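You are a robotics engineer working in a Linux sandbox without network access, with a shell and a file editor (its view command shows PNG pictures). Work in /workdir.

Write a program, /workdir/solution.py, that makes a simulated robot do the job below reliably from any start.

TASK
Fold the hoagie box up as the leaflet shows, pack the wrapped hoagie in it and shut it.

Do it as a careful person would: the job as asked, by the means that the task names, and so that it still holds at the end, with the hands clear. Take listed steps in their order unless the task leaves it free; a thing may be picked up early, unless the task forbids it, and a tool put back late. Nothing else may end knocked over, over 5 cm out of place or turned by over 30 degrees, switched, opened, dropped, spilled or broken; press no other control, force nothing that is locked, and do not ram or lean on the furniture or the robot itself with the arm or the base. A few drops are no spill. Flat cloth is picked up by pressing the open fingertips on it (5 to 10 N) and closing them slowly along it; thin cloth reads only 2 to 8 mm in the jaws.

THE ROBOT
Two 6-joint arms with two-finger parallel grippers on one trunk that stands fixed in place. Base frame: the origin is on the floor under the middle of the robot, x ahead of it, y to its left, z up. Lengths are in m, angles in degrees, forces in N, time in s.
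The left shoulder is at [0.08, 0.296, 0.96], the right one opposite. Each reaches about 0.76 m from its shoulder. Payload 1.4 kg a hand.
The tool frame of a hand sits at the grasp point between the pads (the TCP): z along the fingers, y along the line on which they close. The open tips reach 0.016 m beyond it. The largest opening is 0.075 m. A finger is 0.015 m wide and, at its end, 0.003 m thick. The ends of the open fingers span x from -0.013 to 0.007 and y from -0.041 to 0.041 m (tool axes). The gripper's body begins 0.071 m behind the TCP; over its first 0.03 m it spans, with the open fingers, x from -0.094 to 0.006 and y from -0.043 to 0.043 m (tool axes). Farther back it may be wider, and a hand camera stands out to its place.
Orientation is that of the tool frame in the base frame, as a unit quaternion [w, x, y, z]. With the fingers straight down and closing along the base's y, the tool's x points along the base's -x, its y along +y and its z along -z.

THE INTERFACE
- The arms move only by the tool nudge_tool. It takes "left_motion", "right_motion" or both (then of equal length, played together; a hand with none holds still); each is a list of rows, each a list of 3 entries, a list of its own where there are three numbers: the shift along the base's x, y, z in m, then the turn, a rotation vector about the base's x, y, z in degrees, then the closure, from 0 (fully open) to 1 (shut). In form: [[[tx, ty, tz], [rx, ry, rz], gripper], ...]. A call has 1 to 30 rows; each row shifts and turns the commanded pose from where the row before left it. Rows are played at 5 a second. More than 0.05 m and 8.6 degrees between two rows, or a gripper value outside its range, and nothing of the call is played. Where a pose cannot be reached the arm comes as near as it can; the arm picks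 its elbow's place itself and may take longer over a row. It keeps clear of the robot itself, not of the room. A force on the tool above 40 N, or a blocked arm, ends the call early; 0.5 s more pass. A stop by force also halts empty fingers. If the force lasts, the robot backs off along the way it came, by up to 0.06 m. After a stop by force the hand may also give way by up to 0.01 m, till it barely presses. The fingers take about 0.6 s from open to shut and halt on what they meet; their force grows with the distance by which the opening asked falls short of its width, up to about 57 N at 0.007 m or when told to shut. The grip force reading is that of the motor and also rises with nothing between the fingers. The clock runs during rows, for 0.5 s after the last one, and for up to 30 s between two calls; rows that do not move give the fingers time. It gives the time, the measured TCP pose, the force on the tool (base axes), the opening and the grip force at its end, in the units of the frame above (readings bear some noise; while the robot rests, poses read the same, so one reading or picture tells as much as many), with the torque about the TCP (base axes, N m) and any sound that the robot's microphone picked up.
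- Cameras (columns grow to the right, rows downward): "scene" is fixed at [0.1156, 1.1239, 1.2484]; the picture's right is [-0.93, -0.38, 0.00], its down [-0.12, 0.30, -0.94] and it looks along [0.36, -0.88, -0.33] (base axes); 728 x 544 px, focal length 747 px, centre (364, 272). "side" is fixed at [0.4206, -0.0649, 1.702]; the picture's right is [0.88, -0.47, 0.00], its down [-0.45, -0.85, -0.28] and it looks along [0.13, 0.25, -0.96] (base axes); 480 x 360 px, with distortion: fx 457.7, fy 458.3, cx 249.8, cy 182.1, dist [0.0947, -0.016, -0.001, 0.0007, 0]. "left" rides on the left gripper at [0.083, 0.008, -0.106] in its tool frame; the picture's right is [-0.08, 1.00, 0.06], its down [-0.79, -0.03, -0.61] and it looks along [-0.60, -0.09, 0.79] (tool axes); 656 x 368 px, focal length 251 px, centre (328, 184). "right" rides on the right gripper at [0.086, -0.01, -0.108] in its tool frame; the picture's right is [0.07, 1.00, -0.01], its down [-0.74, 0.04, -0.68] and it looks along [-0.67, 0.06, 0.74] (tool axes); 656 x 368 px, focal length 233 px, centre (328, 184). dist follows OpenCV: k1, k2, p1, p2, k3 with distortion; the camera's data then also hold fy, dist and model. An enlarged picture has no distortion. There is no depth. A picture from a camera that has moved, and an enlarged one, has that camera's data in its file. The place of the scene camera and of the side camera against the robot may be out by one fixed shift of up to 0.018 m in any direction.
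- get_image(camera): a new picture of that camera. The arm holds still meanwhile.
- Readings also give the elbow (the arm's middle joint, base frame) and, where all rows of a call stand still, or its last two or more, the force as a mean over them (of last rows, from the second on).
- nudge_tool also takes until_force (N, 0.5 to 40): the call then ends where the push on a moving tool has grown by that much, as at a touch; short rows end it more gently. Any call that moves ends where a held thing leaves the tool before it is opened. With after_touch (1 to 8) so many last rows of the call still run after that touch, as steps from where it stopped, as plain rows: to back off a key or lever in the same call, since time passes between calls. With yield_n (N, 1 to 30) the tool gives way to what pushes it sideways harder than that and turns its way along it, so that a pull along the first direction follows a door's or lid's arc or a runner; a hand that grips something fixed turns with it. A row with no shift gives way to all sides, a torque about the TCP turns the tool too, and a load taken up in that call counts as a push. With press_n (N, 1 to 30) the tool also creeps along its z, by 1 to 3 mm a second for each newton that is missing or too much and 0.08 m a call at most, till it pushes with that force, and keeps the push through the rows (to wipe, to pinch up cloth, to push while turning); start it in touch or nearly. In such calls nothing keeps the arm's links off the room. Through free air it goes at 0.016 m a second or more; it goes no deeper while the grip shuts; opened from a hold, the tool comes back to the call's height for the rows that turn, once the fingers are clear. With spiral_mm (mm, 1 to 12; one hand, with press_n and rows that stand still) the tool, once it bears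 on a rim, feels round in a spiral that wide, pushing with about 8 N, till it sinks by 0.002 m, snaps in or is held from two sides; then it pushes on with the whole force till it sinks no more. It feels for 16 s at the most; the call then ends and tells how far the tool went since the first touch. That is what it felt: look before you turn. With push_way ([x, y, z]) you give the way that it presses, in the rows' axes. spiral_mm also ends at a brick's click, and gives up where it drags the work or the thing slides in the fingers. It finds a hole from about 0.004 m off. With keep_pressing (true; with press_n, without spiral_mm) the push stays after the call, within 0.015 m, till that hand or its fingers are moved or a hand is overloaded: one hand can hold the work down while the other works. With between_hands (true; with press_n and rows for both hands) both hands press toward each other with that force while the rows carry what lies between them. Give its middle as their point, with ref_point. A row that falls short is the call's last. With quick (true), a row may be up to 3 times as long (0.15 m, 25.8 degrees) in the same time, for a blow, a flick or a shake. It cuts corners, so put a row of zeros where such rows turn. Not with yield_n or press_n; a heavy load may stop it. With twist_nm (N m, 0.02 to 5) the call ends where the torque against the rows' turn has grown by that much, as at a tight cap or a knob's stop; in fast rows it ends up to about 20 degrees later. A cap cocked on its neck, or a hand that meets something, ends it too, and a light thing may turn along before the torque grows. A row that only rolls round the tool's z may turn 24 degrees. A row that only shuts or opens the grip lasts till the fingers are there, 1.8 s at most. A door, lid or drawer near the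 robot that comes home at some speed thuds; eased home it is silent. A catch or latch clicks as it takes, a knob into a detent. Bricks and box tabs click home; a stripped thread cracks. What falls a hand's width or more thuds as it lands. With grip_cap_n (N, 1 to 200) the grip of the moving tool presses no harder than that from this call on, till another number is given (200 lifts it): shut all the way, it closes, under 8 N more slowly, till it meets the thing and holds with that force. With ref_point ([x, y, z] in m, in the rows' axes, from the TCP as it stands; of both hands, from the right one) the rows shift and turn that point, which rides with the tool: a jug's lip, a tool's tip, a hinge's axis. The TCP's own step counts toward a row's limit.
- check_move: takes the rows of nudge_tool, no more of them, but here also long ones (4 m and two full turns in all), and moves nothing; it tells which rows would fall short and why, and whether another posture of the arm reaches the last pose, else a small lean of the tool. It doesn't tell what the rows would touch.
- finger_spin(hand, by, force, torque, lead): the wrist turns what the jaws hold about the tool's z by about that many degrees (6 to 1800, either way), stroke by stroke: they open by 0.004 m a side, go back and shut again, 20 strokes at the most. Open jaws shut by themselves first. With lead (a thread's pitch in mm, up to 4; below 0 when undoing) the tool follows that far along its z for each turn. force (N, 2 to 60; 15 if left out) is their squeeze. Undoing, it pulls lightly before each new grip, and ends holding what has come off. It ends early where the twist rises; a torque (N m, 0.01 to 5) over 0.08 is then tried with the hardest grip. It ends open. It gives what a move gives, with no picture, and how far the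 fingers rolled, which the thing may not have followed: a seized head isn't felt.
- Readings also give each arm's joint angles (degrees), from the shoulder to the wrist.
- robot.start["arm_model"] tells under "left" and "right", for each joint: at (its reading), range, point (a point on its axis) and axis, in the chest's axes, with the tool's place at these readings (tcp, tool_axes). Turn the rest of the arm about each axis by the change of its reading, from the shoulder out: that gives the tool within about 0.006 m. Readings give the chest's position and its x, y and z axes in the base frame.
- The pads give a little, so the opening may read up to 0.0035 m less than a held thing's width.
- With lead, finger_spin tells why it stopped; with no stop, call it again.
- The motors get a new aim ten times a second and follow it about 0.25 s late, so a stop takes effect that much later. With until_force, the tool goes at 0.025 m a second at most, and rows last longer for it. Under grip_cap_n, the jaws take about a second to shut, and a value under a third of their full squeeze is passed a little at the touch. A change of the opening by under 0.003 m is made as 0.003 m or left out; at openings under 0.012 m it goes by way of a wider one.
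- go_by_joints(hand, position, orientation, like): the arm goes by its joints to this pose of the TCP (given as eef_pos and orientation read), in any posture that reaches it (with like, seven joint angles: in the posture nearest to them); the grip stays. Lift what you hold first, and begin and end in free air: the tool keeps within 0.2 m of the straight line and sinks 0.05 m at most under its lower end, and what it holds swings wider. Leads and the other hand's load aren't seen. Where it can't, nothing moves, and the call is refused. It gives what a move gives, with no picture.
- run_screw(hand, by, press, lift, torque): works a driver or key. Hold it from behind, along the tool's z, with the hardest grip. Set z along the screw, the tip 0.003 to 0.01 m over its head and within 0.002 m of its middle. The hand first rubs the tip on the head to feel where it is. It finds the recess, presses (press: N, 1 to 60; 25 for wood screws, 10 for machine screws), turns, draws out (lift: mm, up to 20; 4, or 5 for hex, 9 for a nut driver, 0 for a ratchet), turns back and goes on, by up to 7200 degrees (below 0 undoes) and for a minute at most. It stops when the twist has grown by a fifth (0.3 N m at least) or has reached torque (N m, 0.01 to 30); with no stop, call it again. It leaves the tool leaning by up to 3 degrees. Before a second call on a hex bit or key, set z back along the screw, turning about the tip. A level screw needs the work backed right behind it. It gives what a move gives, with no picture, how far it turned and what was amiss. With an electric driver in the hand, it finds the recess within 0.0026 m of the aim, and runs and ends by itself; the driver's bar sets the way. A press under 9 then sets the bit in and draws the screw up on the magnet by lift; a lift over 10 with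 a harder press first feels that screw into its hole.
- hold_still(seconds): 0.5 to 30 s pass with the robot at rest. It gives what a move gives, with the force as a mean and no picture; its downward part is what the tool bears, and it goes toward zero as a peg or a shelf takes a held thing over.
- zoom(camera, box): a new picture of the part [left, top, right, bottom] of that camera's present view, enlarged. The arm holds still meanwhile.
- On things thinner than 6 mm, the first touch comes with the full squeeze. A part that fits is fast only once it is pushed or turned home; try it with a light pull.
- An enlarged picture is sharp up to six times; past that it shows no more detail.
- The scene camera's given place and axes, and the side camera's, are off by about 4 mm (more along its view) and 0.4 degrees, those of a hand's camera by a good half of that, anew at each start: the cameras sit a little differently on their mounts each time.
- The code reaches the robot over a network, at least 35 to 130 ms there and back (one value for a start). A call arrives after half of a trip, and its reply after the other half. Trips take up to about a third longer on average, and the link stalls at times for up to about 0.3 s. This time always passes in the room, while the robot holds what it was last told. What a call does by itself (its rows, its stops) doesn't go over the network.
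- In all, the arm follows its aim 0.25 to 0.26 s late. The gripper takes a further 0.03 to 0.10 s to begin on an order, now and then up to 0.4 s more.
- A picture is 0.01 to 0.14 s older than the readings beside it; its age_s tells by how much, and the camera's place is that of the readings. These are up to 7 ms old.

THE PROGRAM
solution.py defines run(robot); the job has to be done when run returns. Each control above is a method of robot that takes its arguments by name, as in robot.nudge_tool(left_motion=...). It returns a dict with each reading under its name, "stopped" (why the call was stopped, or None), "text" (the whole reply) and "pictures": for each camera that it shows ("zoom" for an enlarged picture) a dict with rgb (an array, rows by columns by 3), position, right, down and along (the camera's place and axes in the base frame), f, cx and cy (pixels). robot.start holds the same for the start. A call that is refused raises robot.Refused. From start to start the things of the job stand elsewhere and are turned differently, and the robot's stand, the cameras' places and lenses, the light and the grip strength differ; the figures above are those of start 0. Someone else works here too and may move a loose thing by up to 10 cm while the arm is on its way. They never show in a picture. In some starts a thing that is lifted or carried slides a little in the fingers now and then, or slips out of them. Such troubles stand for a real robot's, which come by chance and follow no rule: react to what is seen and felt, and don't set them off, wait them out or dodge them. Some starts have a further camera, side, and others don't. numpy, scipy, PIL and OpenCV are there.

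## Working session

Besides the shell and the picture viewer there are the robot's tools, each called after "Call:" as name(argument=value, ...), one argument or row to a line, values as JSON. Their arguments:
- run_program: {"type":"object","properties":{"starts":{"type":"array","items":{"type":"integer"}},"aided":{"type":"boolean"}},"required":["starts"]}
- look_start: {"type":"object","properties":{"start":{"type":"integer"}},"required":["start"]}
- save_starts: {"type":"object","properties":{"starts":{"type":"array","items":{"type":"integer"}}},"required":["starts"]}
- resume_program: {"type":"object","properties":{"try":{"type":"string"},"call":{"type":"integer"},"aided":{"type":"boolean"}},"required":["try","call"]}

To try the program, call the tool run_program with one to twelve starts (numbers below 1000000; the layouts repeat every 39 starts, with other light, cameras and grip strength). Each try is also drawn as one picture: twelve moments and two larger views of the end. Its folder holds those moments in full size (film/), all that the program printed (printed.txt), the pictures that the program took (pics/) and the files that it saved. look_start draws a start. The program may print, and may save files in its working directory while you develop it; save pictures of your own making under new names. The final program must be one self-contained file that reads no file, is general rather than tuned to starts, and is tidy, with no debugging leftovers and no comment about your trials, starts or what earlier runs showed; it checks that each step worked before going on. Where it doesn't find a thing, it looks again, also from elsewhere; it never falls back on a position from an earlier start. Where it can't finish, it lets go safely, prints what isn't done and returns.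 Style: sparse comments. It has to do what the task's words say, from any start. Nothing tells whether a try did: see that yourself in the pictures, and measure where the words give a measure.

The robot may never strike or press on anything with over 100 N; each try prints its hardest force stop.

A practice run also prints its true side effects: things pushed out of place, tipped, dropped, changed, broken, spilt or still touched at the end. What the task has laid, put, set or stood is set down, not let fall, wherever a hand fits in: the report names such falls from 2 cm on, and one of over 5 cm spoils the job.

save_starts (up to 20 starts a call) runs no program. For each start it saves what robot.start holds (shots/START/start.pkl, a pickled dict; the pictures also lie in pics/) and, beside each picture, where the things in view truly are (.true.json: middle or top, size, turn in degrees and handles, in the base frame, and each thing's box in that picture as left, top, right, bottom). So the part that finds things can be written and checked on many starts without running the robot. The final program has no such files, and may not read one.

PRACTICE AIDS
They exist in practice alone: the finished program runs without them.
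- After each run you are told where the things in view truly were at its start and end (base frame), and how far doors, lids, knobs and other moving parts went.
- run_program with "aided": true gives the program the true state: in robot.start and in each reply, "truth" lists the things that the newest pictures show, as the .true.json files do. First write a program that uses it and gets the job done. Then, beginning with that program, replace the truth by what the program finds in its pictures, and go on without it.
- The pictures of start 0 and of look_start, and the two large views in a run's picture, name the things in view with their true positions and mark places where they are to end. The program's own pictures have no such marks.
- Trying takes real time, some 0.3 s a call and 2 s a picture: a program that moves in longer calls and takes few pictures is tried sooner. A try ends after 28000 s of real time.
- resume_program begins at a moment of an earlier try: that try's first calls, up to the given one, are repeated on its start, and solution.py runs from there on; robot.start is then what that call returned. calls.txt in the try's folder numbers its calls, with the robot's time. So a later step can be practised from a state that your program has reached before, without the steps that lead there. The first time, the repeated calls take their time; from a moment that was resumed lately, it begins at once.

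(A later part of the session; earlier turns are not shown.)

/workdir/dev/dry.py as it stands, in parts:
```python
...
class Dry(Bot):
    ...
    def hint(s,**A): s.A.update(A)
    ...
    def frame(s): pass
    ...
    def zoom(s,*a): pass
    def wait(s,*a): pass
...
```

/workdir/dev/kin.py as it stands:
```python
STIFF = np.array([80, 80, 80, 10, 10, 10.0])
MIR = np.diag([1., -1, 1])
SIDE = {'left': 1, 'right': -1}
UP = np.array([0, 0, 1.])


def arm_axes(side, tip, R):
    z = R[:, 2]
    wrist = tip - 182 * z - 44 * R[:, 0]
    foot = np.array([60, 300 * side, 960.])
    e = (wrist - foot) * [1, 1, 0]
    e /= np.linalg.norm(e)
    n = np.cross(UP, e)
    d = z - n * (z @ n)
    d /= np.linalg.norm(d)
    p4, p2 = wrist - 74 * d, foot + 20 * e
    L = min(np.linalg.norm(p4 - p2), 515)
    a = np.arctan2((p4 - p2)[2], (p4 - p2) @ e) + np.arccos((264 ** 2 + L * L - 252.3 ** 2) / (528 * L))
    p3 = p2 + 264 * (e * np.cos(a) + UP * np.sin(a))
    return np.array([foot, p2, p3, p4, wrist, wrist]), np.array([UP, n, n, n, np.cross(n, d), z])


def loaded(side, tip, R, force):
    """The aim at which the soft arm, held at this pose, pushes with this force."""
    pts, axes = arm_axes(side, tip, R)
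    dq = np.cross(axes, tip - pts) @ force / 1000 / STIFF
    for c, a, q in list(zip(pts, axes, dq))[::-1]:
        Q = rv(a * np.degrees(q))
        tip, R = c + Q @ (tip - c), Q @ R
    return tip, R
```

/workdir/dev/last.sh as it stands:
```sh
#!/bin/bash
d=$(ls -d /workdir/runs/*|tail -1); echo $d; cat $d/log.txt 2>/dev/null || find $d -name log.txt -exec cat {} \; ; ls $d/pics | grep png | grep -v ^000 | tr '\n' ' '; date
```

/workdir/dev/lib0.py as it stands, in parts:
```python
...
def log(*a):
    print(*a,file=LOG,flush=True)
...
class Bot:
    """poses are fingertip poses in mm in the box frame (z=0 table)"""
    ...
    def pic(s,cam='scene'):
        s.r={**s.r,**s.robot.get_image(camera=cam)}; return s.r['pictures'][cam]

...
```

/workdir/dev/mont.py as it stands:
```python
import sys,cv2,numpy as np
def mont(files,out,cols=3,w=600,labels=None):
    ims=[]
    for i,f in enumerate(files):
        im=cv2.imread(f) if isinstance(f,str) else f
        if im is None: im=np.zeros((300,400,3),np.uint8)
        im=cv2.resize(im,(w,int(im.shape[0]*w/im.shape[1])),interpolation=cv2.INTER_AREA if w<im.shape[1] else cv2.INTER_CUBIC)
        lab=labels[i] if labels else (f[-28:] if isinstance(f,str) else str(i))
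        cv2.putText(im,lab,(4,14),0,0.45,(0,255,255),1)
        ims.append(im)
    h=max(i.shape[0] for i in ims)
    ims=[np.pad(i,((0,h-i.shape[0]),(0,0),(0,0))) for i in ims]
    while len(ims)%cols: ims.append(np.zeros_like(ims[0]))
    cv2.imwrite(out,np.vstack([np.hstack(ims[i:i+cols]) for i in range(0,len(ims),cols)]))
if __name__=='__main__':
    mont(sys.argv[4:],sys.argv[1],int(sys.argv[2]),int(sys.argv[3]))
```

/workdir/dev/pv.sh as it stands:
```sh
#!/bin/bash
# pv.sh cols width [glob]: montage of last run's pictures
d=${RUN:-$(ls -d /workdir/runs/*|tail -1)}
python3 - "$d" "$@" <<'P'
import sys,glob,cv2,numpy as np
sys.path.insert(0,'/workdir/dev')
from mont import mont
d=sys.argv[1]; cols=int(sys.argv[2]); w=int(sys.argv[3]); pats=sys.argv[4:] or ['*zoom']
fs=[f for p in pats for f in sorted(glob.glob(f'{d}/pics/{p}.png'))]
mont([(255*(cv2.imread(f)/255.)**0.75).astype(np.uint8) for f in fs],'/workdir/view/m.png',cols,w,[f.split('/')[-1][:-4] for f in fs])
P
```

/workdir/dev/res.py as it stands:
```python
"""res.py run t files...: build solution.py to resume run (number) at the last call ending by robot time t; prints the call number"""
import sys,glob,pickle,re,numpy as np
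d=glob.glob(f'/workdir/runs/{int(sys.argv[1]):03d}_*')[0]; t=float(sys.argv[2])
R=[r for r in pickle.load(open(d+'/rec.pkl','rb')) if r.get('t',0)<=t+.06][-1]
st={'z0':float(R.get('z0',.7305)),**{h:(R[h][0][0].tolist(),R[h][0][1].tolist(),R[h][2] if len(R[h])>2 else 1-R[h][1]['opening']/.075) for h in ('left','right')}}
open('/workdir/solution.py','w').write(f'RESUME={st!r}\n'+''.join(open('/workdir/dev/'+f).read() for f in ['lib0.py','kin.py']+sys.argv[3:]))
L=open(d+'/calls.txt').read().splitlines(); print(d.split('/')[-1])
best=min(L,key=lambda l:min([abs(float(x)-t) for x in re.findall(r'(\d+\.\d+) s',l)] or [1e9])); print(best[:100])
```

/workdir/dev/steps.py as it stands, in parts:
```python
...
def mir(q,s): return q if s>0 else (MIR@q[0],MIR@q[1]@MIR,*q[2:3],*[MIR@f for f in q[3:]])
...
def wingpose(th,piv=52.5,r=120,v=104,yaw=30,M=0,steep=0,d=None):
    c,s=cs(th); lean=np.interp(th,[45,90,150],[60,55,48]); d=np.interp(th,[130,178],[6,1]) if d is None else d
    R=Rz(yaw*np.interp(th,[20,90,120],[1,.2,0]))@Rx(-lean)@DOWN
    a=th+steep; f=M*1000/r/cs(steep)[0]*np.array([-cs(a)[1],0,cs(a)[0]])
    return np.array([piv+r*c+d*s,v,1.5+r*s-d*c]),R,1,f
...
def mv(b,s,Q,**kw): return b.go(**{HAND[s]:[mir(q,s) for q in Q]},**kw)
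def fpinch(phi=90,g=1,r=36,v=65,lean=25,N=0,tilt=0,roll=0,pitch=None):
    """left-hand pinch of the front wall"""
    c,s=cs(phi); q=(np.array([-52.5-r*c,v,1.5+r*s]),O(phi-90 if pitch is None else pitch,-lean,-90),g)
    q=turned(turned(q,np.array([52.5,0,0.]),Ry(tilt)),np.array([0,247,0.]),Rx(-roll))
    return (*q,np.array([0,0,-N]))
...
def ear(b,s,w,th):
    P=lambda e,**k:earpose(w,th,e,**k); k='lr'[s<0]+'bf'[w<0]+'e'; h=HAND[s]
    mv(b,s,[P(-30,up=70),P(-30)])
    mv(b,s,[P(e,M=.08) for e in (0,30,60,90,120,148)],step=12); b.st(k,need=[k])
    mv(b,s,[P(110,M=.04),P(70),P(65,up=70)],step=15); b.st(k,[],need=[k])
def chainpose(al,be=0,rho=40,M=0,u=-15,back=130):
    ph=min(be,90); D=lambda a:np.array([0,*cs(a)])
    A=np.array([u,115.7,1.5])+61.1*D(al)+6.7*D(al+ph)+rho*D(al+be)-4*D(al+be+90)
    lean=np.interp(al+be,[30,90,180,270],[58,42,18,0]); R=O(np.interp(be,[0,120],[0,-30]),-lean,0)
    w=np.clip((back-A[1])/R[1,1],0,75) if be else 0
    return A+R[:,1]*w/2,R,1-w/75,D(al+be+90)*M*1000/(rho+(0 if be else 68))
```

```bash
cd /workdir && dev/last.sh && dev/pv.sh 3 420
```

```text
/workdir/runs/034_start10
0.0025
held t117.8 L[-40 188 129] d[-0 2 1] f[0 -0 0] R[-55 -63 38] d[-20 -23 -33] f[-4 -0 9] | F=89.4 B=61.9 lw=29.5 | box[-2 4 1] y-77 t0
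lfe t125.3 L[-39 89 31] d[-8 -2 1] f[3 1 -0] R[-55 -65 38] d[-22 -20 -33] f[-1 -1 11] | F=89.3 B=61.9 lfe=171.2 lw=29.5 | box[2 -3 1] y-78 t0
lfe t127.7 | F=89.5 B=61.9 lfe=88.6 lw=29.4 | box[2 -3 1] y-78 t0
lbe t134.5 L[56 89 46] d[-0 1 -2] f[2 0 -0] R[-54 -66 38] d[-23 -20 -33] f[-2 0 9] | F=89.3 B=49.4 lfe=88.6 lbe=-1.5 lw=29.4 | box[4 -4 1] y-79 t0
lbe t136.9 | F=89.4 B=49.4 lfe=88.6 lbe=-1.5 lw=29.4 | box[4 -4 1] y-79 t0
lifted t140.7 L[-19 271 13] d[4 4 -3] f[-1 -1 1] R[-57 -75 70] d[8 5 6] f[1 0 0] | F=75.1 B=50.1 lfe=88.6 lbe=-1.5 ro=2.3 | box[-5 -10 19] y-76 t15
down t144.3 L[-17 215 39] d[2 -1 5] f[1 1 -2] R[-61 -74 38] d[-14 -9 -33] f[-3 -5 13] | F=92.5 B=50.3 lfe=88.6 lbe=-1.7 lo=13.6 lt=7.6 li=6.7 lw=29.4 | box[-7 -12 1] y-75 t0
50 t145.8 L[-17 187 82] d[2 -3 5] f[2 3 -2] R[-61 -74 38] d[-14 -9 -33] f[-1 -3 14] | F=92.6 B=50.3 lfe=88.6 lbe=-2.3 lo=35.7 lt=9.8 li=8.6 lw=29.4 | box[-7 -12 1] y-75 t0
90 t147.6 L[-17 116 110] d[1 -0 2] f[1 2 1] R[-61 -74 38] d[-14 -9 -33] f[-1 -3 13] | F=92.6 B=50.3 lfe=89.1 lbe=-1.5 lo=80.1 lt=7.0 li=6.1 lw=29.4 | box[-7 -12 1] y-75 t0
45 t149.2 L[-16 99 90] d[-1 4 -7] f[2 1 1] R[-61 -74 38] d[-14 -9 -33] f[-1 -2 12] | F=92.6 B=50.3 lfe=90.1 lbe=-1.5 lo=90.4 lt=29.2 li=13.7 lw=29.4 | box[-7 -12 1] y-75 t0
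90 t151.1 L[-16 97 61] d[-8 11 -15] f[-2 2 9] R[-61 -74 38] d[-14 -9 -33] f[-2 -3 13] | F=92.6 B=50.3 lfe=89.4 lbe=-1.5 lo=86.3 lt=81.5 li=12.4 lw=29.4 | box[-7 -12 1] y-75 t0
120 t152.4 L[-17 93 63] d[-12 26 -36] f[-9 6 26] R[-60 -74 38] d[-14 -9 -33] f[-1 -3 12] | F=92.6 B=50.3 lfe=89.4 lbe=-1.5 lo=86.5 lt=81.5 li=12.5 lw=29.4 | box[-7 -12 1] y-75 t0
150 t153.8 L[1 83 65] d[-15 20 -36] f[-11 5 24] R[-54 -76 38] d[-21 -8 -33] f[-2 -2 8] | F=92.3 B=50.5 lfe=89.4 lbe=-1.5 lo=87.9 lt=77.1 li=16.5 lw=29.4 | box[4 -17 1] y-79 t0
175 t155.3 L[6 87 64] d[-21 23 -41] f[-12 3 27] R[-53 -76 38] d[-22 -8 -33] f[-1 -2 9] | F=91.7 B=50.6 lfe=89.5 lbe=-1.5 lo=89.5 lt=72.7 li=22.7 lw=29.4 | box[6 -18 1] y-80 t0
0.0169 3.6
083_side.png 089_side.png 099_scene.png 100_zoom.png 103_zoom.png 108_zoom.png 114_zoom.png 116_zoom.png 117_right.png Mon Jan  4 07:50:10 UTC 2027
```

View /workdir/view/m.png

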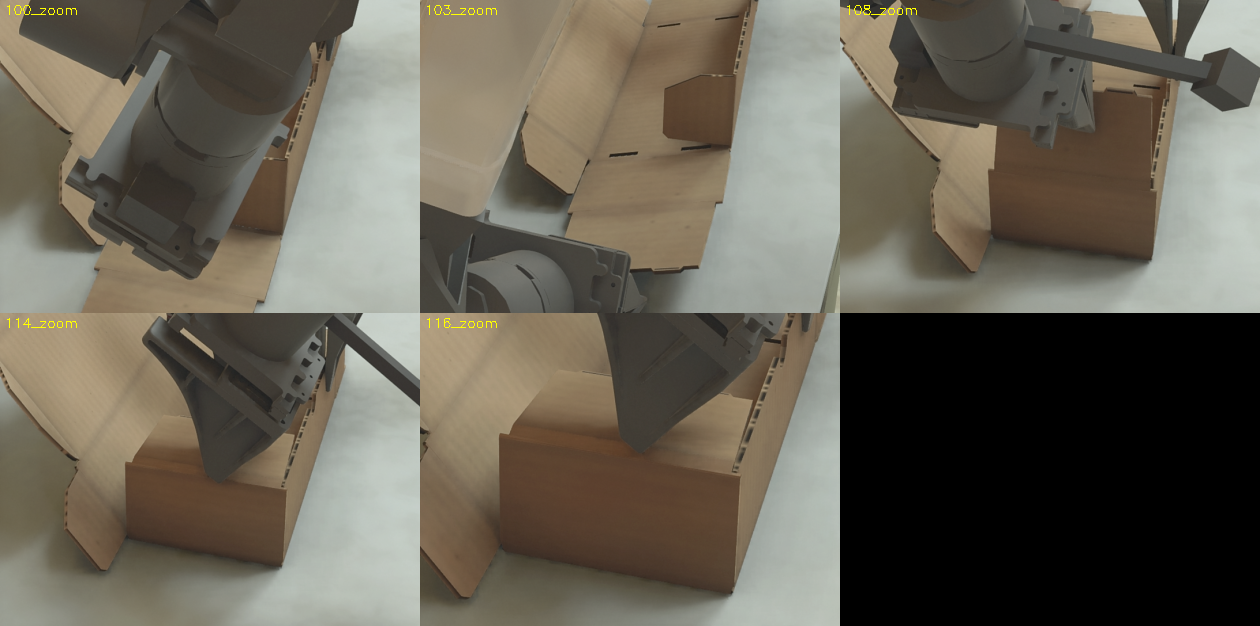

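```bash
cd /workdir && python3 - <<'E'
s=open('dev/steps.py').read()
s=s.replace("mv(b,s,[P(-30,up=70),P(-30)])","mv(b,s,[P(0,l=80,d=25,r=90),P(0,l=75,d=22,r=35),P(0,d=20,r=35)])")
open('dev/steps.py','w').write(s)
E
cat > dev/e15.py <<'E'
def run(robot):
    b=Bot(robot); b.pic('side'); b.frame(); go(b)
def go(b):
    s=1; b.hint(F=85,B=62,lw=30,lfe=88)
    ear(b,s,1,66); b.hint(lbe=75)
    q=chainpose(0); q=(q[0]*[1,1,0]+[0,0,7],*q[1:])
    b.go(left=[([-15,270,90],q[1],1),([-15,275,10],q[1],1)],right=[mir(fpinch(76,tilt=14,roll=4),-1)]); b.st('lifted',[])
    mv(b,s,[q]); b.zoom([0,120,40],70)
    b.go(left=[chainpose(22,M=.15)],right=[mir(fpinch(80,N=10),-1)],step=10); b.st('down',[]); b.pic('side'); b.frame()
    mv(b,s,[chainpose(a,M=.15) for a in (35,50)],step=15); b.st('50',[])
    mv(b,s,[chainpose(a,M=.15) for a in (65,80,90)],step=15); b.st('90',[])
    for be in ((20,45),(70,90),(105,120),(135,150)):
        mv(b,s,[chainpose(90,e,M=.15*(e<130),back=np.interp(e,[110,150],[130,120])) for e in be],step=12); b.st(str(be[1]),['left'])
    b.zoom([0,110,60],70)
    mv(b,s,[chainpose(90,175,back=118)],step=12); b.st('175',['left']); log(b.r['left_opening'],b.r['left_gripper_force']); b.zoom([0,110,50],60); b.pic('right')
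E
python3 dev/res.py 34 127.7 steps.py e15.py
```

```text
034_start10
69 127.7 s nudge_tool
```

Call:
resume_program(
  try="034_start10",
  call=69,
  aided=true,
)

```text
start 10: the program ran to its end; ended at 156 s after 20 calls; force stops 0; side effects: hoagie box front is still touched; hoagie box left side is still touched; hoagie box left inner is still touched; picture: runs/035_start10/film.png
truly, at the start (base frame, m): hoagie box middle [0.439, 0.093, 0.732], turned -92.0 degrees; wrapped hoagie middle [0.616, -0.139, 0.753], turned -10.0 degrees; hoagie box inside top [0.443, 0.093, 0.733], turned -92.0 degrees; hoagie box right front ear middle [0.353, -0.04, 0.732], turned to -0.0 degrees (shut 90.0, open 0.0); hoagie box right inner wall middle [0.432, -0.12, 0.732], turned to 0.0 degrees (shut 90.0, open 0.0); hoagie box right wall top middle [0.433, -0.087, 0.732], turned to 0.0 degrees (shut 90.0, open 0.0); hoagie box right outer wall middle [0.435, -0.053, 0.732], turned to 0.0 degrees (shut 90.0, open 0.0); hoagie box left front ear middle [0.362, 0.231, 0.732], turned to -0.0 degrees (shut 90.0, open 0.0); hoagie box front wall middle [0.357, 0.096, 0.732], turned to -0.0 degrees (shut 90.0, open 0.0); hoagie box left outer wall middle [0.444, 0.24, 0.732], turned to -0.0 degrees (shut 90.0, open 0.0); hoagie box right back ear middle [0.516, -0.045, 0.732], turned to 0.0 degrees (shut 90.0, open 0.0); hoagie box left wall top middle [0.445, 0.273, 0.732], turned to 0.0 degrees (shut 90.0, open 0.0); hoagie box left inner wall middle [0.446, 0.307, 0.732], turned to 0.0 degrees (shut 90.0, open 0.0); hoagie box left back ear middle [0.525, 0.226, 0.732], turned to 0.0 degrees (shut 90.0, open 0.0); hoagie box back wall middle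 [0.522, 0.09, 0.732], turned to -0.0 degrees (shut 90.0, open 0.0); hoagie box right lid wing middle [0.6, -0.039, 0.732], turned to 0.0 degrees (shut 90.0, open 0.0)
truly, at the end (base frame, m): hoagie box middle [0.432, 0.081, 0.732], turned -76.0 degrees; wrapped hoagie middle [0.618, -0.142, 0.753], turned -8.0 degrees; hoagie box inside top [0.436, 0.082, 0.733], turned -76.0 degrees; hoagie box left front ear middle [0.372, 0.182, 0.764], turned to 89.4 degrees (shut 90.0, open 0.0); hoagie box left inner wall middle [0.408, 0.179, 0.769], turned to 112.4 degrees (shut 90.0, open 0.0); hoagie box left outer wall middle [0.404, 0.193, 0.762], turned to 89.7 degrees (shut 90.0, open 0.0); hoagie box left wall top middle [0.405, 0.191, 0.795], turned to 49.7 degrees (shut 90.0, open 0.0); hoagie box left back ear middle [0.451, 0.201, 0.768], turned to 89.9 degrees (shut 90.0, open 0.0); hoagie box right front ear middle [0.409, -0.065, 0.76], turned to -1.3 degrees (shut 90.0, open 0.0); hoagie box front wall middle [0.377, 0.067, 0.762], turned to 81.3 degrees (shut 90.0, open 0.0); hoagie box right outer wall middle [0.467, -0.062, 0.732], turned to 0.6 degrees (shut 90.0, open 0.0); hoagie box left lid wing middle [0.499, 0.225, 0.834], turned to 29.4 degrees (shut 90.0, open 0.0); hoagie box right wall top middle [0.475, -0.094, 0.732], turned to -0.6 degrees (shut 90.0, open 0.0); hoagie box back wall middle [0.498, 0.097, 0.758], turned to 59.6 degrees (shut 90.0, open 0.0); hoagie box right back ear middle [0.53, -0.035, 0.757], turned to -0.9 degrees (shut 90.0, open 0.0); hoagie box right inner wall middle [0.483, -0.127, 0.732], turned to -0.5 degrees (shut 90.0, open 0.0)
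truly, parts that move: hoagie box right front ear turns from 90 (shut) to 0 (open) degrees: -0 at the start, -1.4 to -0 on the way, -1.3 at the end; hoagie box right inner wall turns from 90 (shut) to 0 (open) degrees: 0 at the start, -0.6 to 0 on the way, -0.5 at the end; hoagie box right wall top turns from 90 (shut) to 0 (open) degrees: 0 at the start, -0.7 to 0.2 on the way, -0.6 at the end; hoagie box right outer wall turns from 90 (shut) to 0 (open) degrees: 0 at the start, -0.5 to 2.5 on the way, 0.6 at the end; hoagie box left front ear turns from 90 (shut) to 0 (open) degrees: -0 at the start, -1.4 to 171.2 on the way, 89.4 at the end; hoagie box front wall turns from 90 (shut) to 0 (open) degrees: -0 at the start, -0 to 89.9 on the way, 81.3 at the end; hoagie box left outer wall turns from 90 (shut) to 0 (open) degrees: -0 at the start, -0 to 91.8 on the way, 89.7 at the end; hoagie box right back ear turns from 90 (shut) to 0 (open) degrees: 0 at the start, -0.9 to 0 on the way, -0.9 at the end
```

```bash
cd /workdir && dev/last.sh && dev/pv.sh 3 420
```

```text
/workdir/runs/035_start10
lbe t133.9 L[51 89 44] d[4 -0 -0] f[-2 1 2] R[-57 -66 38] d[-22 -18 -33] f[-1 0 10] | F=89.9 B=58.6 Lid=-0.2 lfe=88.6 lbe=144.3 lw=29.4 | box[0 -3 1] y-79 t0
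lbe t136.3 | F=89.9 B=58.0 lfe=88.6 lbe=73.2 lw=29.4 | box[0 -3 1] y-79 t0
lifted t139.8 | F=76.2 B=58.2 lfe=88.6 lbe=73.2 ro=2.5 | box[-6 -6 21] y-76 t14
down t143.9 | F=81.9 B=58.4 lfe=88.6 lbe=73.2 lo=14.0 lt=8.4 li=7.7 lw=29.4 | box[-11 -11 1] y-75 t0
50 t145.7 | F=81.7 B=58.4 lfe=88.6 lbe=73.2 lo=43.6 lt=7.9 li=6.8 lw=29.4 | box[0 0 1] y-75 t0
90 t147.5 | F=81.6 B=58.4 lfe=88.6 lbe=86.9 lo=85.6 lt=7.1 li=6.2 lw=29.4 | box[0 0 1] y-75 t0
45 t149.0 L[-14 98 91] d[-2 5 -7] f[3 0 2] | F=81.6 B=58.4 lfe=101.7 lbe=93.9 lo=91.8 lt=36.6 li=14.2 lw=29.4 | box[0 0 1] y-75 t0
90 t150.9 L[-15 97 58] d[-9 13 -12] f[0 -0 2] | F=81.6 B=58.6 lfe=89.4 lbe=94.3 lo=89.5 lt=67.7 li=30.3 lw=29.4 | box[0 0 1] y-75 t0
120 t152.2 L[-17 107 39] d[-11 14 -12] f[-1 0 4] | F=81.6 B=58.7 lfe=88.8 lbe=88.2 lo=87.0 lt=57.2 li=78.9 lw=29.4 | box[0 0 1] y-75 t0
150 t154.2 L[-14 100 35] d[-1 3 -6] f[0 1 3] | F=81.4 B=59.1 lfe=89.1 lbe=89.4 lo=88.4 lt=53.2 li=91.2 lw=29.4 | box[1 1 1] y-76 t0
175 t155.8 L[-9 105 31] d[-6 5 -9] f[-1 3 6] | F=81.2 B=59.5 lfe=89.4 lbe=89.8 lo=89.6 lt=50.2 li=112.0 lw=29.4 | box[2 0 1] y-76 t0
0.0196 36.1
095_side.png 103_scene.png 104_zoom.png 106_side.png 114_zoom.png 116_zoom.png 117_right.png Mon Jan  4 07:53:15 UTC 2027
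```

View /workdir/view/m.png

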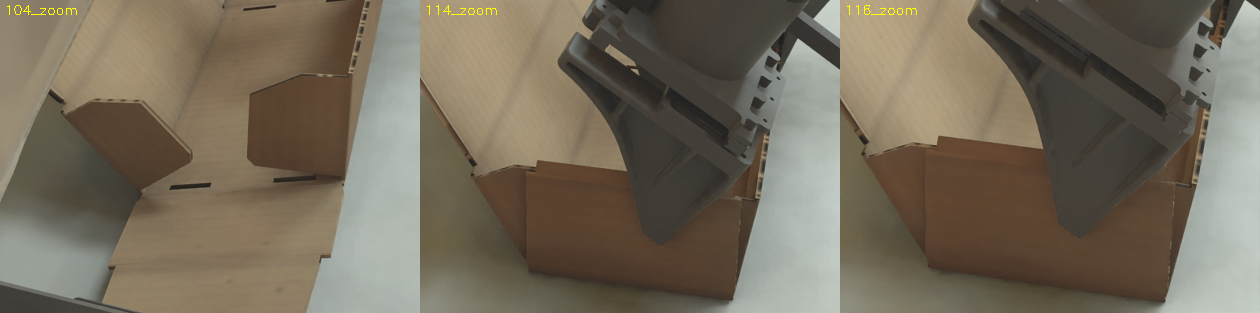

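```bash
cd /workdir && cat > dev/e16.py <<'E'
def run(robot):
    b=Bot(robot); b.pic('side'); b.frame(); go(b)
def go(b):
    s=1; b.hint(F=85,B=62,lw=30,lfe=90,lbe=90,lo=90,lt=60,li=110)
    mv(b,-s,[fpinch(92,N=10)]); b.st('F up',[])
    q=chainpose(90,180,back=117,u=-15); mv(b,s,[(*q[:2],1)]); b.st('squeeze',['left']); log(b.r['left_opening'],b.r['left_gripper_force']); b.pic('right')
    mv(b,-s,[fpinch(90),fpinch(90,.5)]); mv(b,-s,[fpinch(90,.5,r=100,v=90)]); b.st('F free',[])
    L=lambda t,**k:wingpose(t,**{'r':80,'v':98,'yaw':22,**k})
    mv(b,-s,[([-20,210,120],L(60)[1],1),L(42,v=200),L(42)])
    mv(b,-s,[L(t,M=.3) for t in (60,75,92)],step=12); b.st('B up'); log(b.r['left_opening'])
    mv(b,-s,[L(94,M=.8)],step=12); b.st('B up'); log(b.r['left_opening'])
    mv(b,s,[(*q[:2],.6)]); b.st('loose',[])
    mv(b,s,[(*q[:2],1)]); b.st('squeeze',[]); log(b.r['left_opening'])
    mv(b,-s,[L(75)],step=12); b.st('B free',[])
    mv(b,s,[(*q[:2],.5)]); b.st('loose',[]); b.zoom([0,110,50],60)
E
python3 dev/dry.py .432 .081 14 'go(b)' steps.py e16.py; python3 dev/res.py 35 155.8 steps.py e16.py
```

```text
5 mv -20 [R reach -20 @2.0] [R body/rw 0 @3.0]
6 mv -20 [R reach -0 @1.0] [R body/rw 3 @0.3]
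7 mv -20 [R reach 5 @0.3]
10 mv -20 [R reach 0 @1.0]
035_start10
87 155.8 s nudge_tool
```

```bash
cd /workdir && sed -i "s/'yaw':22,\*\*k})/'yaw':55,**k})/; s/L(42,v=200)/L(42,v=185)/" dev/e16.py && python3 dev/dry.py .432 .081 14 'go(b)' steps.py e16.py; python3 dev/res.py 35 155.8 steps.py e16.py
```

```text
035_start10
87 155.8 s nudge_tool
```

Call:
resume_program(
  try="035_start10",
  call=87,
  aided=true,
)

```text
start 10: the program crashed; ended at 156 s after 0 calls; force stops 0; side effects: hoagie box front is still touched; hoagie box left side is still touched; hoagie box left inner is still touched; picture: runs/036_start10/film.png
truly, at the start (base frame, m): hoagie box middle [0.439, 0.093, 0.732], turned -92.0 degrees; wrapped hoagie middle [0.616, -0.139, 0.753], turned -10.0 degrees; hoagie box inside top [0.443, 0.093, 0.733], turned -92.0 degrees; hoagie box right front ear middle [0.353, -0.04, 0.732], turned to -0.0 degrees (shut 90.0, open 0.0); hoagie box right inner wall middle [0.432, -0.12, 0.732], turned to 0.0 degrees (shut 90.0, open 0.0); hoagie box right wall top middle [0.433, -0.087, 0.732], turned to 0.0 degrees (shut 90.0, open 0.0); hoagie box right outer wall middle [0.435, -0.053, 0.732], turned to 0.0 degrees (shut 90.0, open 0.0); hoagie box left front ear middle [0.362, 0.231, 0.732], turned to -0.0 degrees (shut 90.0, open 0.0); hoagie box front wall middle [0.357, 0.096, 0.732], turned to -0.0 degrees (shut 90.0, open 0.0); hoagie box left outer wall middle [0.444, 0.24, 0.732], turned to -0.0 degrees (shut 90.0, open 0.0); hoagie box right back ear middle [0.516, -0.045, 0.732], turned to 0.0 degrees (shut 90.0, open 0.0); hoagie box left wall top middle [0.445, 0.273, 0.732], turned to 0.0 degrees (shut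 90.0, open 0.0); hoagie box left inner wall middle [0.446, 0.307, 0.732], turned to 0.0 degrees (shut 90.0, open 0.0); hoagie box left back ear middle [0.525, 0.226, 0.732], turned to 0.0 degrees (shut 90.0, open 0.0); hoagie box back wall middle [0.522, 0.09, 0.732], turned to -0.0 degrees (shut 90.0, open 0.0); hoagie box right lid wing middle [0.6, -0.039, 0.732], turned to 0.0 degrees (shut 90.0, open 0.0)
truly, at the end (base frame, m): hoagie box middle [0.432, 0.081, 0.732], turned -76.0 degrees; wrapped hoagie middle [0.618, -0.142, 0.753], turned -8.0 degrees; hoagie box inside top [0.436, 0.082, 0.733], turned -76.0 degrees; hoagie box left front ear middle [0.372, 0.182, 0.764], turned to 89.4 degrees (shut 90.0, open 0.0); hoagie box left inner wall middle [0.408, 0.179, 0.769], turned to 112.1 degrees (shut 90.0, open 0.0); hoagie box left outer wall middle [0.404, 0.193, 0.762], turned to 89.6 degrees (shut 90.0, open 0.0); hoagie box left wall top middle [0.405, 0.191, 0.795], turned to 50.0 degrees (shut 90.0, open 0.0); hoagie box left back ear middle [0.451, 0.201, 0.768], turned to 89.8 degrees (shut 90.0, open 0.0); hoagie box right front ear middle [0.409, -0.065, 0.76], turned to -1.3 degrees (shut 90.0, open 0.0); hoagie box front wall middle [0.377, 0.067, 0.762], turned to 81.2 degrees (shut 90.0, open 0.0); hoagie box right outer wall middle [0.467, -0.062, 0.732], turned to 0.6 degrees (shut 90.0, open 0.0); hoagie box left lid wing middle [0.5, 0.225, 0.834], turned to 29.4 degrees (shut 90.0, open 0.0); hoagie box right wall top middle [0.475, -0.094, 0.732], turned to -0.6 degrees (shut 90.0, open 0.0); hoagie box back wall middle [0.498, 0.097, 0.758], turned to 59.5 degrees (shut 90.0, open 0.0); hoagie box right back ear middle [0.53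, -0.035, 0.757], turned to -0.9 degrees (shut 90.0, open 0.0); hoagie box right inner wall middle [0.483, -0.127, 0.732], turned to -0.5 degrees (shut 90.0, open 0.0)
truly, parts that move: hoagie box right front ear turns from 90 (shut) to 0 (open) degrees: -0 at the start, -1.4 to -0 on the way, -1.3 at the end; hoagie box right inner wall turns from 90 (shut) to 0 (open) degrees: 0 at the start, -0.6 to 0 on the way, -0.5 at the end; hoagie box right wall top turns from 90 (shut) to 0 (open) degrees: 0 at the start, -0.7 to 0 on the way, -0.6 at the end; hoagie box right outer wall turns from 90 (shut) to 0 (open) degrees: 0 at the start, 0 to 2.5 on the way, 0.6 at the end; hoagie box left front ear turns from 90 (shut) to 0 (open) degrees: -0 at the start, -0 to 101.7 on the way, 89.4 at the end; hoagie box front wall turns from 90 (shut) to 0 (open) degrees: -0 at the start, -0 to 89.9 on the way, 81.2 at the end; hoagie box left outer wall turns from 90 (shut) to 0 (open) degrees: -0 at the start, -0 to 91.8 on the way, 89.6 at the end; hoagie box right back ear turns from 90 (shut) to 0 (open) degrees: 0 at the start, -0.9 to 0 on the way, -0.9 at the end
Traceback (most recent call last):
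  File "solution.py", line 1, in <module>
    RESUME={'z0': 0.7305, 'left': ([0.3799106392916495, 0.18062962986849646, 0.767330638865837], [[-0.8377037039769336, -0.2451672862753011, 0.4880015431161367], [-0.21966452682061816, 0.9693629670420495, 0.10992239891900318], [-0.49999999999999994, -0.01511422733185859, -0.8658935039207541]], np.float64(0.7803531000162715)), 'right': ([0.36296427539610643, -0.019724315439369956, 0.7468702695081946], [[0.2065344057138408, -0.9778212053925533, -0.03477397793011478], [-0.9186284459224446, -0.20602208642716646, 0.337159722158966], [-0.3368461334178331, -0.03769071754226297, -0.9408050234839332]], 1)}
                                                                                                                                                                                                                                                                                                       ^^
NameError: name 'np' is not defined
```

```bash
cd /workdir && dev/last.sh && dev/pv.sh 2 600 '*zoom' '*right'
```

```text
/workdir/runs/036_start10
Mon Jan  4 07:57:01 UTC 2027ls: cannot access '/workdir/runs/036_start10/pics': No such file or directory
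Traceback (most recent call last):
  File "<stdin>", line 6, in <module>
  File "/workdir/dev/mont.py", line 11, in mont
    h=max(i.shape[0] for i in ims)
ValueError: max() iterable argument is empty
```

View /workdir/view/m.png

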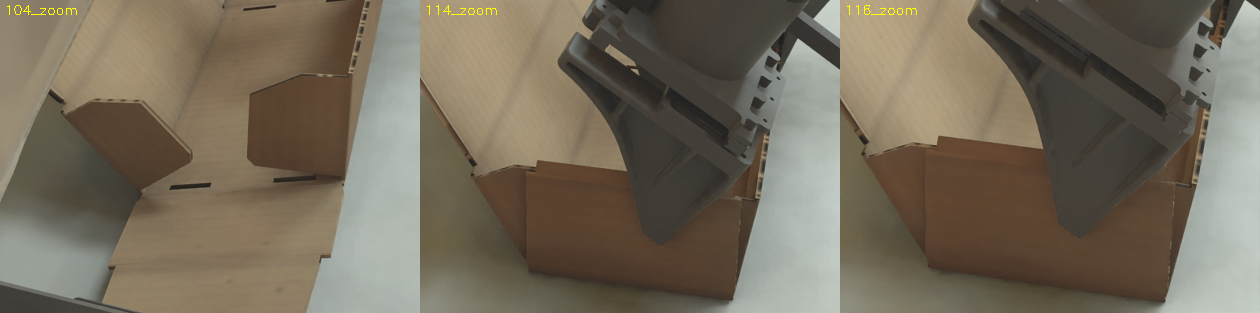

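```bash
cd /workdir && sed -i "s/R\[h\]\[2\] if len/float(R[h][2]) if len/" dev/res.py && python3 dev/res.py 35 155.8 steps.py e16.py
```

```text
035_start10
87 155.8 s nudge_tool
```

Call:
resume_program(
  try="035_start10",
  call=87,
  aided=true,
)

```text
start 10: the program ran to its end; ended at 176 s after 15 calls; force stops 0; side effects: hoagie box left side is still touched; hoagie box left inner is still touched; hoagie box right dust is still touched; hoagie box right back ear is still touched; picture: runs/037_start10/film.png
truly, at the start (base frame, m): hoagie box middle [0.439, 0.093, 0.732], turned -92.0 degrees; wrapped hoagie middle [0.616, -0.139, 0.753], turned -10.0 degrees; hoagie box inside top [0.443, 0.093, 0.733], turned -92.0 degrees; hoagie box right front ear middle [0.353, -0.04, 0.732], turned to -0.0 degrees (shut 90.0, open 0.0); hoagie box right inner wall middle [0.432, -0.12, 0.732], turned to 0.0 degrees (shut 90.0, open 0.0); hoagie box right wall top middle [0.433, -0.087, 0.732], turned to 0.0 degrees (shut 90.0, open 0.0); hoagie box right outer wall middle [0.435, -0.053, 0.732], turned to 0.0 degrees (shut 90.0, open 0.0); hoagie box left front ear middle [0.362, 0.231, 0.732], turned to -0.0 degrees (shut 90.0, open 0.0); hoagie box front wall middle [0.357, 0.096, 0.732], turned to -0.0 degrees (shut 90.0, open 0.0); hoagie box left outer wall middle [0.444, 0.24, 0.732], turned to -0.0 degrees (shut 90.0, open 0.0); hoagie box right back ear middle [0.516, -0.045, 0.732], turned to 0.0 degrees (shut 90.0, open 0.0); hoagie box left wall top middle [0.445, 0.273, 0.732], turned to 0.0 degrees (shut 90.0, open 0.0); hoagie box left inner wall middle [0.446, 0.307, 0.732], turned to 0.0 degrees (shut 90.0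, open 0.0); hoagie box left back ear middle [0.525, 0.226, 0.732], turned to 0.0 degrees (shut 90.0, open 0.0); hoagie box back wall middle [0.522, 0.09, 0.732], turned to -0.0 degrees (shut 90.0, open 0.0); hoagie box right lid wing middle [0.6, -0.039, 0.732], turned to 0.0 degrees (shut 90.0, open 0.0)
truly, at the end (base frame, m): hoagie box middle [0.427, 0.09, 0.732], turned -78.0 degrees; wrapped hoagie middle [0.622, -0.141, 0.753], turned -9.0 degrees; hoagie box left inner wall middle [0.407, 0.183, 0.774], turned to 105.5 degrees (shut 90.0, open 0.0); hoagie box left front ear middle [0.367, 0.193, 0.766], turned to 89.5 degrees (shut 90.0, open 0.0); hoagie box left outer wall middle [0.403, 0.204, 0.762], turned to 89.5 degrees (shut 90.0, open 0.0); hoagie box left wall top middle [0.404, 0.202, 0.795], turned to 39.9 degrees (shut 90.0, open 0.0); hoagie box right back ear middle [0.512, -0.029, 0.762], turned to 16.8 degrees (shut 90.0, open 0.0); hoagie box right lid wing middle [0.551, -0.013, 0.834], turned to 1.1 degrees (shut 90.0, open 0.0); hoagie box left back ear middle [0.447, 0.21, 0.768], turned to 89.5 degrees (shut 90.0, open 0.0); hoagie box right outer wall middle [0.456, -0.053, 0.733], turned to 0.2 degrees (shut 90.0, open 0.0); hoagie box front wall middle [0.368, 0.078, 0.762], turned to 75.0 degrees (shut 90.0, open 0.0); hoagie box right wall top middle [0.463, -0.086, 0.734], turned to -0.1 degrees (shut 90.0, open 0.0); hoagie box left lid wing middle [0.491, 0.231, 0.837], turned to 29.4 degrees (shut 90.0, open 0.0); hoagie box right inner wall middle [0.47, -0.119, 0.734], turned to -0.1 degrees (shut 90.0, open 0.0); hoagie box back wall middle [0.491, 0.104, 0.76], turned to 64.3 degrees (shut 90.0, open 0.0); hoagie box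 lid middle [0.526, 0.111, 0.833], turned to -0.6 degrees (shut 90.0, open 0.0)
truly, parts that move: hoagie box right front ear turns from 90 (shut) to 0 (open) degrees: -0 at the start, -1.3 to -0 on the way, -1.3 at the end; hoagie box right inner wall turns from 90 (shut) to 0 (open) degrees: 0 at the start, -0.5 to 0 on the way, -0.1 at the end; hoagie box right wall top turns from 90 (shut) to 0 (open) degrees: 0 at the start, -0.6 to 0 on the way, -0.1 at the end; hoagie box right outer wall turns from 90 (shut) to 0 (open) degrees: 0 at the start, 0 to 0.6 on the way, 0.2 at the end; hoagie box left front ear turns from 90 (shut) to 0 (open) degrees: -0 at the start, -0 to 91.1 on the way, 89.5 at the end; hoagie box front wall turns from 90 (shut) to 0 (open) degrees: -0 at the start, -0 to 90.2 on the way, 75 at the end; hoagie box left outer wall turns from 90 (shut) to 0 (open) degrees: -0 at the start, -0 to 90.6 on the way, 89.5 at the end; hoagie box right back ear turns from 90 (shut) to 0 (open) degrees: 0 at the start, -0.9 to 35.9 on the way, 16.8 at the end
```

```bash
cd /workdir && dev/last.sh && dev/pv.sh 2 600 '*zoom' '*right'
```

```text
/workdir/runs/037_start10
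F up t157.0 | F=90.2 B=59.9 lfe=89.5 lbe=89.9 lo=89.7 lt=49.4 li=112.7 lw=29.4 | box[0 0 1] y-76 t0
squeeze t158.3 L[-11 106 31] d[-4 5 -9] f[-3 4 6] | F=90.2 B=60.4 lfe=89.6 lbe=89.9 lo=90.0 lt=51.0 li=118.0 lw=29.4 | box[1 -1 1] y-77 t0
0.0147 46.4
F free t161.2 | F=80.6 B=61.3 lfe=89.5 lbe=89.8 lo=90.0 lt=52.2 li=118.2 lw=29.4 | box[1 -2 1] y-77 t0
B up t169.4 L[-12 105 32] d[-3 6 -9] f[-2 6 8] R[63 -122 56] d[-25 29 21] f[-2 -5 -3] | F=80.6 B=62.9 lfe=89.9 lbe=90.0 rbe=33.0 lo=90.5 lt=54.3 li=124.5 lw=29.4 rw=13.5 | box[-8 -7 5] y-80 t2
0.0097
B up t170.7 L[-13 106 31] d[-2 5 -8] f[-4 7 8] R[48 -125 49] d[-43 38 22] f[2 -7 0] | F=80.6 B=63.1 lfe=89.8 lbe=90.0 rbe=32.4 lo=90.5 lt=54.8 li=124.2 lw=29.4 rw=12.0 | box[-14 -5 2] y-83 t1
0.0097
loose t171.7 | F=77.6 B=63.3 lfe=91.1 lbe=90.9 rbe=23.3 lo=90.6 lt=37.1 li=120.4 lw=29.4 rw=-2.8 | box[-30 14 5] y-87 t2
squeeze t173.0 | F=77.7 B=63.4 lfe=89.9 lbe=90.0 rbe=35.9 lo=90.5 lt=44.4 li=124.9 lw=29.4 rw=3.4 | box[-25 11 2] y-85 t1
0.0181
B free t175.1 | F=77.8 B=63.7 lfe=89.8 lbe=89.9 rbe=18.8 lo=90.3 lt=45.2 li=123.4 lw=29.4 rw=2.2 | box[-2 4 2] y-78 t2
loose t176.1 | F=75.0 B=64.3 lfe=89.5 lbe=89.5 rbe=16.8 lo=89.5 lt=39.9 li=105.6 lw=29.4 | box[-3 10 1] y-78 t0
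119_side.png 122_right.png 134_scene.png 135_zoom.png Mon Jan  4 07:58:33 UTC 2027
```

```bash
cd /workdir
cut -c1-170 runs/032_start10/log.txt; echo; cut -c1-170 runs/031_start10/log.txt | tail -8
```

```text
hold t77.9 R[-7 -190 -0] d[-60 -65 -66] f[-1 -1 25] | Lid=1.1 lw=30.4 | box[0 -1 1] y-93 t0
under t79.9 L[134 97 62] d[-2 -1 1] f[3 2 -1] | B=55.1 Lid=1.1 lw=34.1 | box[0 -1 1] y-93 t0
105 t83.0 L[28 95 94] d[-13 0 1] f[4 1 -0] | B=103.6 Lid=1.1 lw=30.4 | box[-9 0 1] y-91 t0
120 t84.0 L[3 96 87] d[-11 1 -4] f[3 1 0] | B=120.4 Lid=2.0 lw=30.4 | box[-9 0 1] y-91 t0
128 t84.8 L[-10 97 80] d[-9 1 -5] f[4 1 1] | B=129.9 Lid=2.3 lw=30.4 | box[-9 0 1] y-91 t0
136 t85.7 L[-18 97 73] d[-12 2 -8] f[4 2 1] | B=135.2 Lid=4.8 lw=30.4 | box[-9 0 1] y-91 t0
144 t86.5 L[-23 96 68] d[-16 4 -14] f[6 3 3] | B=138.2 Lid=8.7 lbe=-3.2 rbe=-3.2 lw=30.4 | box[-9 0 1] y-91 t0
152 t87.3 L[-27 96 61] d[-18 4 -20] f[3 1 7] | B=140.8 Lid=14.1 lbe=-7.2 rbe=-7.2 lw=30.4 | box[-9 0 1] y-91 t0
160 t88.2 L[-30 96 54] d[-19 5 -27] f[0 2 9] | B=143.0 Lid=22.5 lbe=-12.4 rbe=-12.4 lw=30.4 | box[-9 0 1] y-91 t0
168 t89.0 L[-32 96 44] d[-18 5 -32] f[2 3 10] | Lid=35.4 lbe=-19.6 rbe=-19.6 lw=30.4 | box[-9 0 1] y-91 t0
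150 t91.0 | B=142.9 Lid=23.4 lbe=-19.6 rbe=-19.6 lw=30.4 | box[-9 0 1] y-91 t0
130 t92.1 | B=124.8 Lid=19.1 lbe=-6.4 rbe=-6.4 lw=30.4 | box[-9 0 1] y-91 t0
110 t93.2 | B=105.3 Lid=17.5 lbe=-6.4 rbe=-6.4 lw=30.4 | box[-9 0 1] y-91 t0
90 t94.2 | B=83.8 Lid=16.1 lbe=-6.4 rbe=-6.4 lw=30.4 | box[-9 0 1] y-91 t0
70 t95.3 | B=83.5 Lid=16.1 lbe=-6.4 rbe=-6.4 lw=30.4 | box[-9 0 1] y-91 t0
50 t96.3 | B=83.5 Lid=16.1 lbe=-6.4 rbe=-6.4 lw=30.4 | box[-9 0 1] y-91 t0

hold t77.8 R[-6 -186 0] d[-56 -60 -63] f[-1 0 22] | Lid=1.1 lw=30.4 | box[0 -1 1] y-93 t0
under t80.0 L[160 95 103] d[1 1 2] f[3 1 -1] | B=54.9 Lid=1.1 lw=30.4 | box[0 -1 1] y-93 t0
112.0 t82.7 L[2 94 140] d[-9 2 -0] f[3 1 0] | B=112.7 Lid=4.2 lw=30.4 | box[0 -1 1] y-93 t0
140.0 t84.1 L[-57 94 101] d[-9 4 -4] f[4 1 0] | Lid=11.4 lw=30.4 | box[0 -1 1] y-93 t0
168.0 t85.5 L[-91 93 41] d[-6 6 -12] f[2 1 2] | Lid=47.2 rbe=-5.9 lw=30.4 | box[0 -1 1] y-93 t0
off t91.3 | B=76.2 Lid=22.0 lw=30.4 | box[0 -1 1] y-93 t0
```

```bash
cd /workdir && sed '/^def run/,$d' dev/e13.py > dev/walls.py && cat > dev/e17.py <<'E'
def run(robot):
    b=Bot(robot); b.pic('side'); b.frame(); P=frontpose
    def off(tag):
        b.go(right=[P(t,M=.3*max(t-80,0)/55) for t in (120,100,80,60)],step=20); b.st(tag,[],need='F')
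    def on(M):
        b.go(right=[P(t,M=.3) for t in (90,110,130)]+[P(139,M=M)],step=20); b.st('on',['right'],need='F')
    b.wait(15); b.st('held',['right'],need='F'); off('after 15s')
    on(.4); off('again'); on(.4); off('again')
    on(.4); b.go(right=[P(146,M=1.2)],step=20); b.st('hard',['right'],need='F'); off('hard')
    on(.4); b.go(right=[P(150,M=1.5)],step=20); b.wait(6); b.st('hard',['right'],need='F'); off('hard')
    b.wait(8); b.st('rest',[])
E
python3 dev/res.py 33 103.0 steps.py walls.py e17.py
```

```text
033_start10
56 103.0 s nudge_tool
```

Call:
resume_program(
  try="033_start10",
  call=56,
  aided=true,
)

```text
start 10: the program ran to its end; ended at 159 s after 15 calls; force stops 0; side effects: hoagie box is still touched; hoagie box front is still touched; picture: runs/038_start10/film.png
truly, at the start (base frame, m): hoagie box middle [0.439, 0.093, 0.732], turned -92.0 degrees; wrapped hoagie middle [0.616, -0.139, 0.753], turned -10.0 degrees; hoagie box inside top [0.443, 0.093, 0.733], turned -92.0 degrees; hoagie box right front ear middle [0.353, -0.04, 0.732], turned to -0.0 degrees (shut 90.0, open 0.0); hoagie box right inner wall middle [0.432, -0.12, 0.732], turned to 0.0 degrees (shut 90.0, open 0.0); hoagie box right wall top middle [0.433, -0.087, 0.732], turned to 0.0 degrees (shut 90.0, open 0.0); hoagie box right outer wall middle [0.435, -0.053, 0.732], turned to 0.0 degrees (shut 90.0, open 0.0); hoagie box left front ear middle [0.362, 0.231, 0.732], turned to -0.0 degrees (shut 90.0, open 0.0); hoagie box front wall middle [0.357, 0.096, 0.732], turned to -0.0 degrees (shut 90.0, open 0.0); hoagie box left outer wall middle [0.444, 0.24, 0.732], turned to -0.0 degrees (shut 90.0, open 0.0); hoagie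 box right back ear middle [0.516, -0.045, 0.732], turned to 0.0 degrees (shut 90.0, open 0.0); hoagie box left wall top middle [0.445, 0.273, 0.732], turned to 0.0 degrees (shut 90.0, open 0.0); hoagie box left inner wall middle [0.446, 0.307, 0.732], turned to 0.0 degrees (shut 90.0, open 0.0); hoagie box left back ear middle [0.525, 0.226, 0.732], turned to 0.0 degrees (shut 90.0, open 0.0); hoagie box back wall middle [0.522, 0.09, 0.732], turned to -0.0 degrees (shut 90.0, open 0.0); hoagie box right lid wing middle [0.6, -0.039, 0.732], turned to 0.0 degrees (shut 90.0, open 0.0)
truly, at the end (base frame, m): hoagie box middle [0.439, 0.091, 0.732], turned -80.0 degrees; wrapped hoagie middle [0.616, -0.139, 0.753], turned -10.0 degrees; hoagie box inside top [0.443, 0.092, 0.733], turned -80.0 degrees; hoagie box right front ear middle [0.395, -0.055, 0.755], turned to -1.3 degrees (shut 90.0, open 0.0); hoagie box back wall middle [0.505, 0.103, 0.759], turned to 61.8 degrees (shut 90.0, open 0.0); hoagie box front wall middle [0.37, 0.078, 0.756], turned to 53.6 degrees (shut 90.0, open 0.0); hoagie box left back ear middle [0.48, 0.236, 0.757], turned to -0.9 degrees (shut 90.0, open 0.0); hoagie box left outer wall middle [0.413, 0.235, 0.732], turned to 0.0 degrees (shut 90.0, open 0.0); hoagie box right outer wall middle [0.466, -0.053, 0.732], turned to 0.0 degrees (shut 90.0, open 0.0); hoagie box left front ear middle [0.346, 0.211, 0.755], turned to -1.3 degrees (shut 90.0, open 0.0); hoagie box left wall top middle [0.407, 0.268, 0.732], turned to 0.1 degrees (shut 90.0, open 0.0); hoagie box lid middle [0.543, 0.11, 0.83], turned to -0.2 degrees (shut 90.0, open 0.0); hoagie box left lid wing middle [0.511, 0.23, 0.836], turned to 29.4 degrees (shut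 90.0, open 0.0); hoagie box right wall top middle [0.472, -0.087, 0.732], turned to 0.2 degrees (shut 90.0, open 0.0); hoagie box left inner wall middle [0.401, 0.301, 0.732], turned to -0.0 degrees (shut 90.0, open 0.0); hoagie box right back ear middle [0.529, -0.03, 0.757], turned to -0.9 degrees (shut 90.0, open 0.0)
truly, parts that move: hoagie box right front ear turns from 90 (shut) to 0 (open) degrees: -0 at the start, -3.3 to 1.4 on the way, -1.3 at the end; hoagie box right inner wall turns from 90 (shut) to 0 (open) degrees: 0 at the start, 0 to 0 on the way, 0 at the end; hoagie box right wall top turns from 90 (shut) to 0 (open) degrees: 0 at the start, 0 to 0.2 on the way, 0.2 at the end; hoagie box right outer wall turns from 90 (shut) to 0 (open) degrees: 0 at the start, 0 to 1 on the way, 0 at the end; hoagie box left front ear turns from 90 (shut) to 0 (open) degrees: -0 at the start, -3.3 to 0.1 on the way, -1.3 at the end; hoagie box front wall turns from 90 (shut) to 0 (open) degrees: -0 at the start, -0.1 to 136.2 on the way, 53.6 at the end; hoagie box left outer wall turns from 90 (shut) to 0 (open) degrees: -0 at the start, -0 to 0.4 on the way, 0 at the end; hoagie box right back ear turns from 90 (shut) to 0 (open) degrees: 0 at the start, -1 to 0.1 on the way, -0.9 at the end
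```

```bash
cd /workdir && dev/last.sh
```

```text
/workdir/runs/038_start10
held t118.8 R[-24 -57 38] d[-3 -28 -25] f[-3 1 6] | F=136.2 B=61.8 Lid=-0.2 lfe=-3.3 rfe=-3.3 lw=29.5 | box[0 0 1] y-80 t0
after 15s t121.1 | F=81.0 B=61.8 Lid=-0.2 lw=29.5 | box[0 0 1] y-80 t0
on t123.5 R[-3 -75 28] d[2 -3 -3] f[-4 -1 0] | F=81.0 B=61.8 Lid=-0.2 lw=29.5 | box[1 -0 1] y-80 t0
again t125.6 | F=53.0 B=61.8 Lid=-0.2 lw=29.5 | box[1 -0 1] y-80 t0
on t128.0 R[-5 -76 25] d[3 -2 -0] f[-2 -1 1] | F=65.0 B=61.8 Lid=-0.2 lw=29.5 | box[1 -0 1] y-80 t0
again t130.0 | F=54.0 B=61.8 Lid=-0.2 lw=29.5 | box[1 -0 1] y-80 t0
on t132.5 R[-5 -78 27] d[3 -0 -3] f[-2 -1 1] | F=65.0 B=61.8 Lid=-0.2 lw=29.4 | box[1 -0 1] y-80 t0
hard t133.9 R[0 -101 6] d[1 -23 -25] f[-6 -0 9] | F=65.0 B=61.8 Lid=-0.2 lw=29.4 | box[1 -0 1] y-80 t0
hard t136.6 | F=53.1 B=61.8 Lid=-0.2 lw=29.4 | box[1 -0 1] y-80 t0
on t139.0 R[-4 -76 26] d[2 -2 -2] f[-2 -1 1] | F=65.0 B=61.8 Lid=-0.2 lw=29.4 | box[1 -0 1] y-80 t0
hard t147.3 R[-5 -97 5] d[-12 -47 -50] f[-10 -0 19] | F=65.0 B=61.8 Lid=-0.2 lw=29.4 | box[1 -0 1] y-80 t0
hard t150.3 | F=53.6 B=61.8 Lid=-0.2 lw=29.4 | box[1 -0 1] y-80 t0
rest t158.9 | F=53.6 B=61.8 Lid=-0.2 lw=29.4 | box[1 -0 1] y-80 t0
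078_side.png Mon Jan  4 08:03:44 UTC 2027
```

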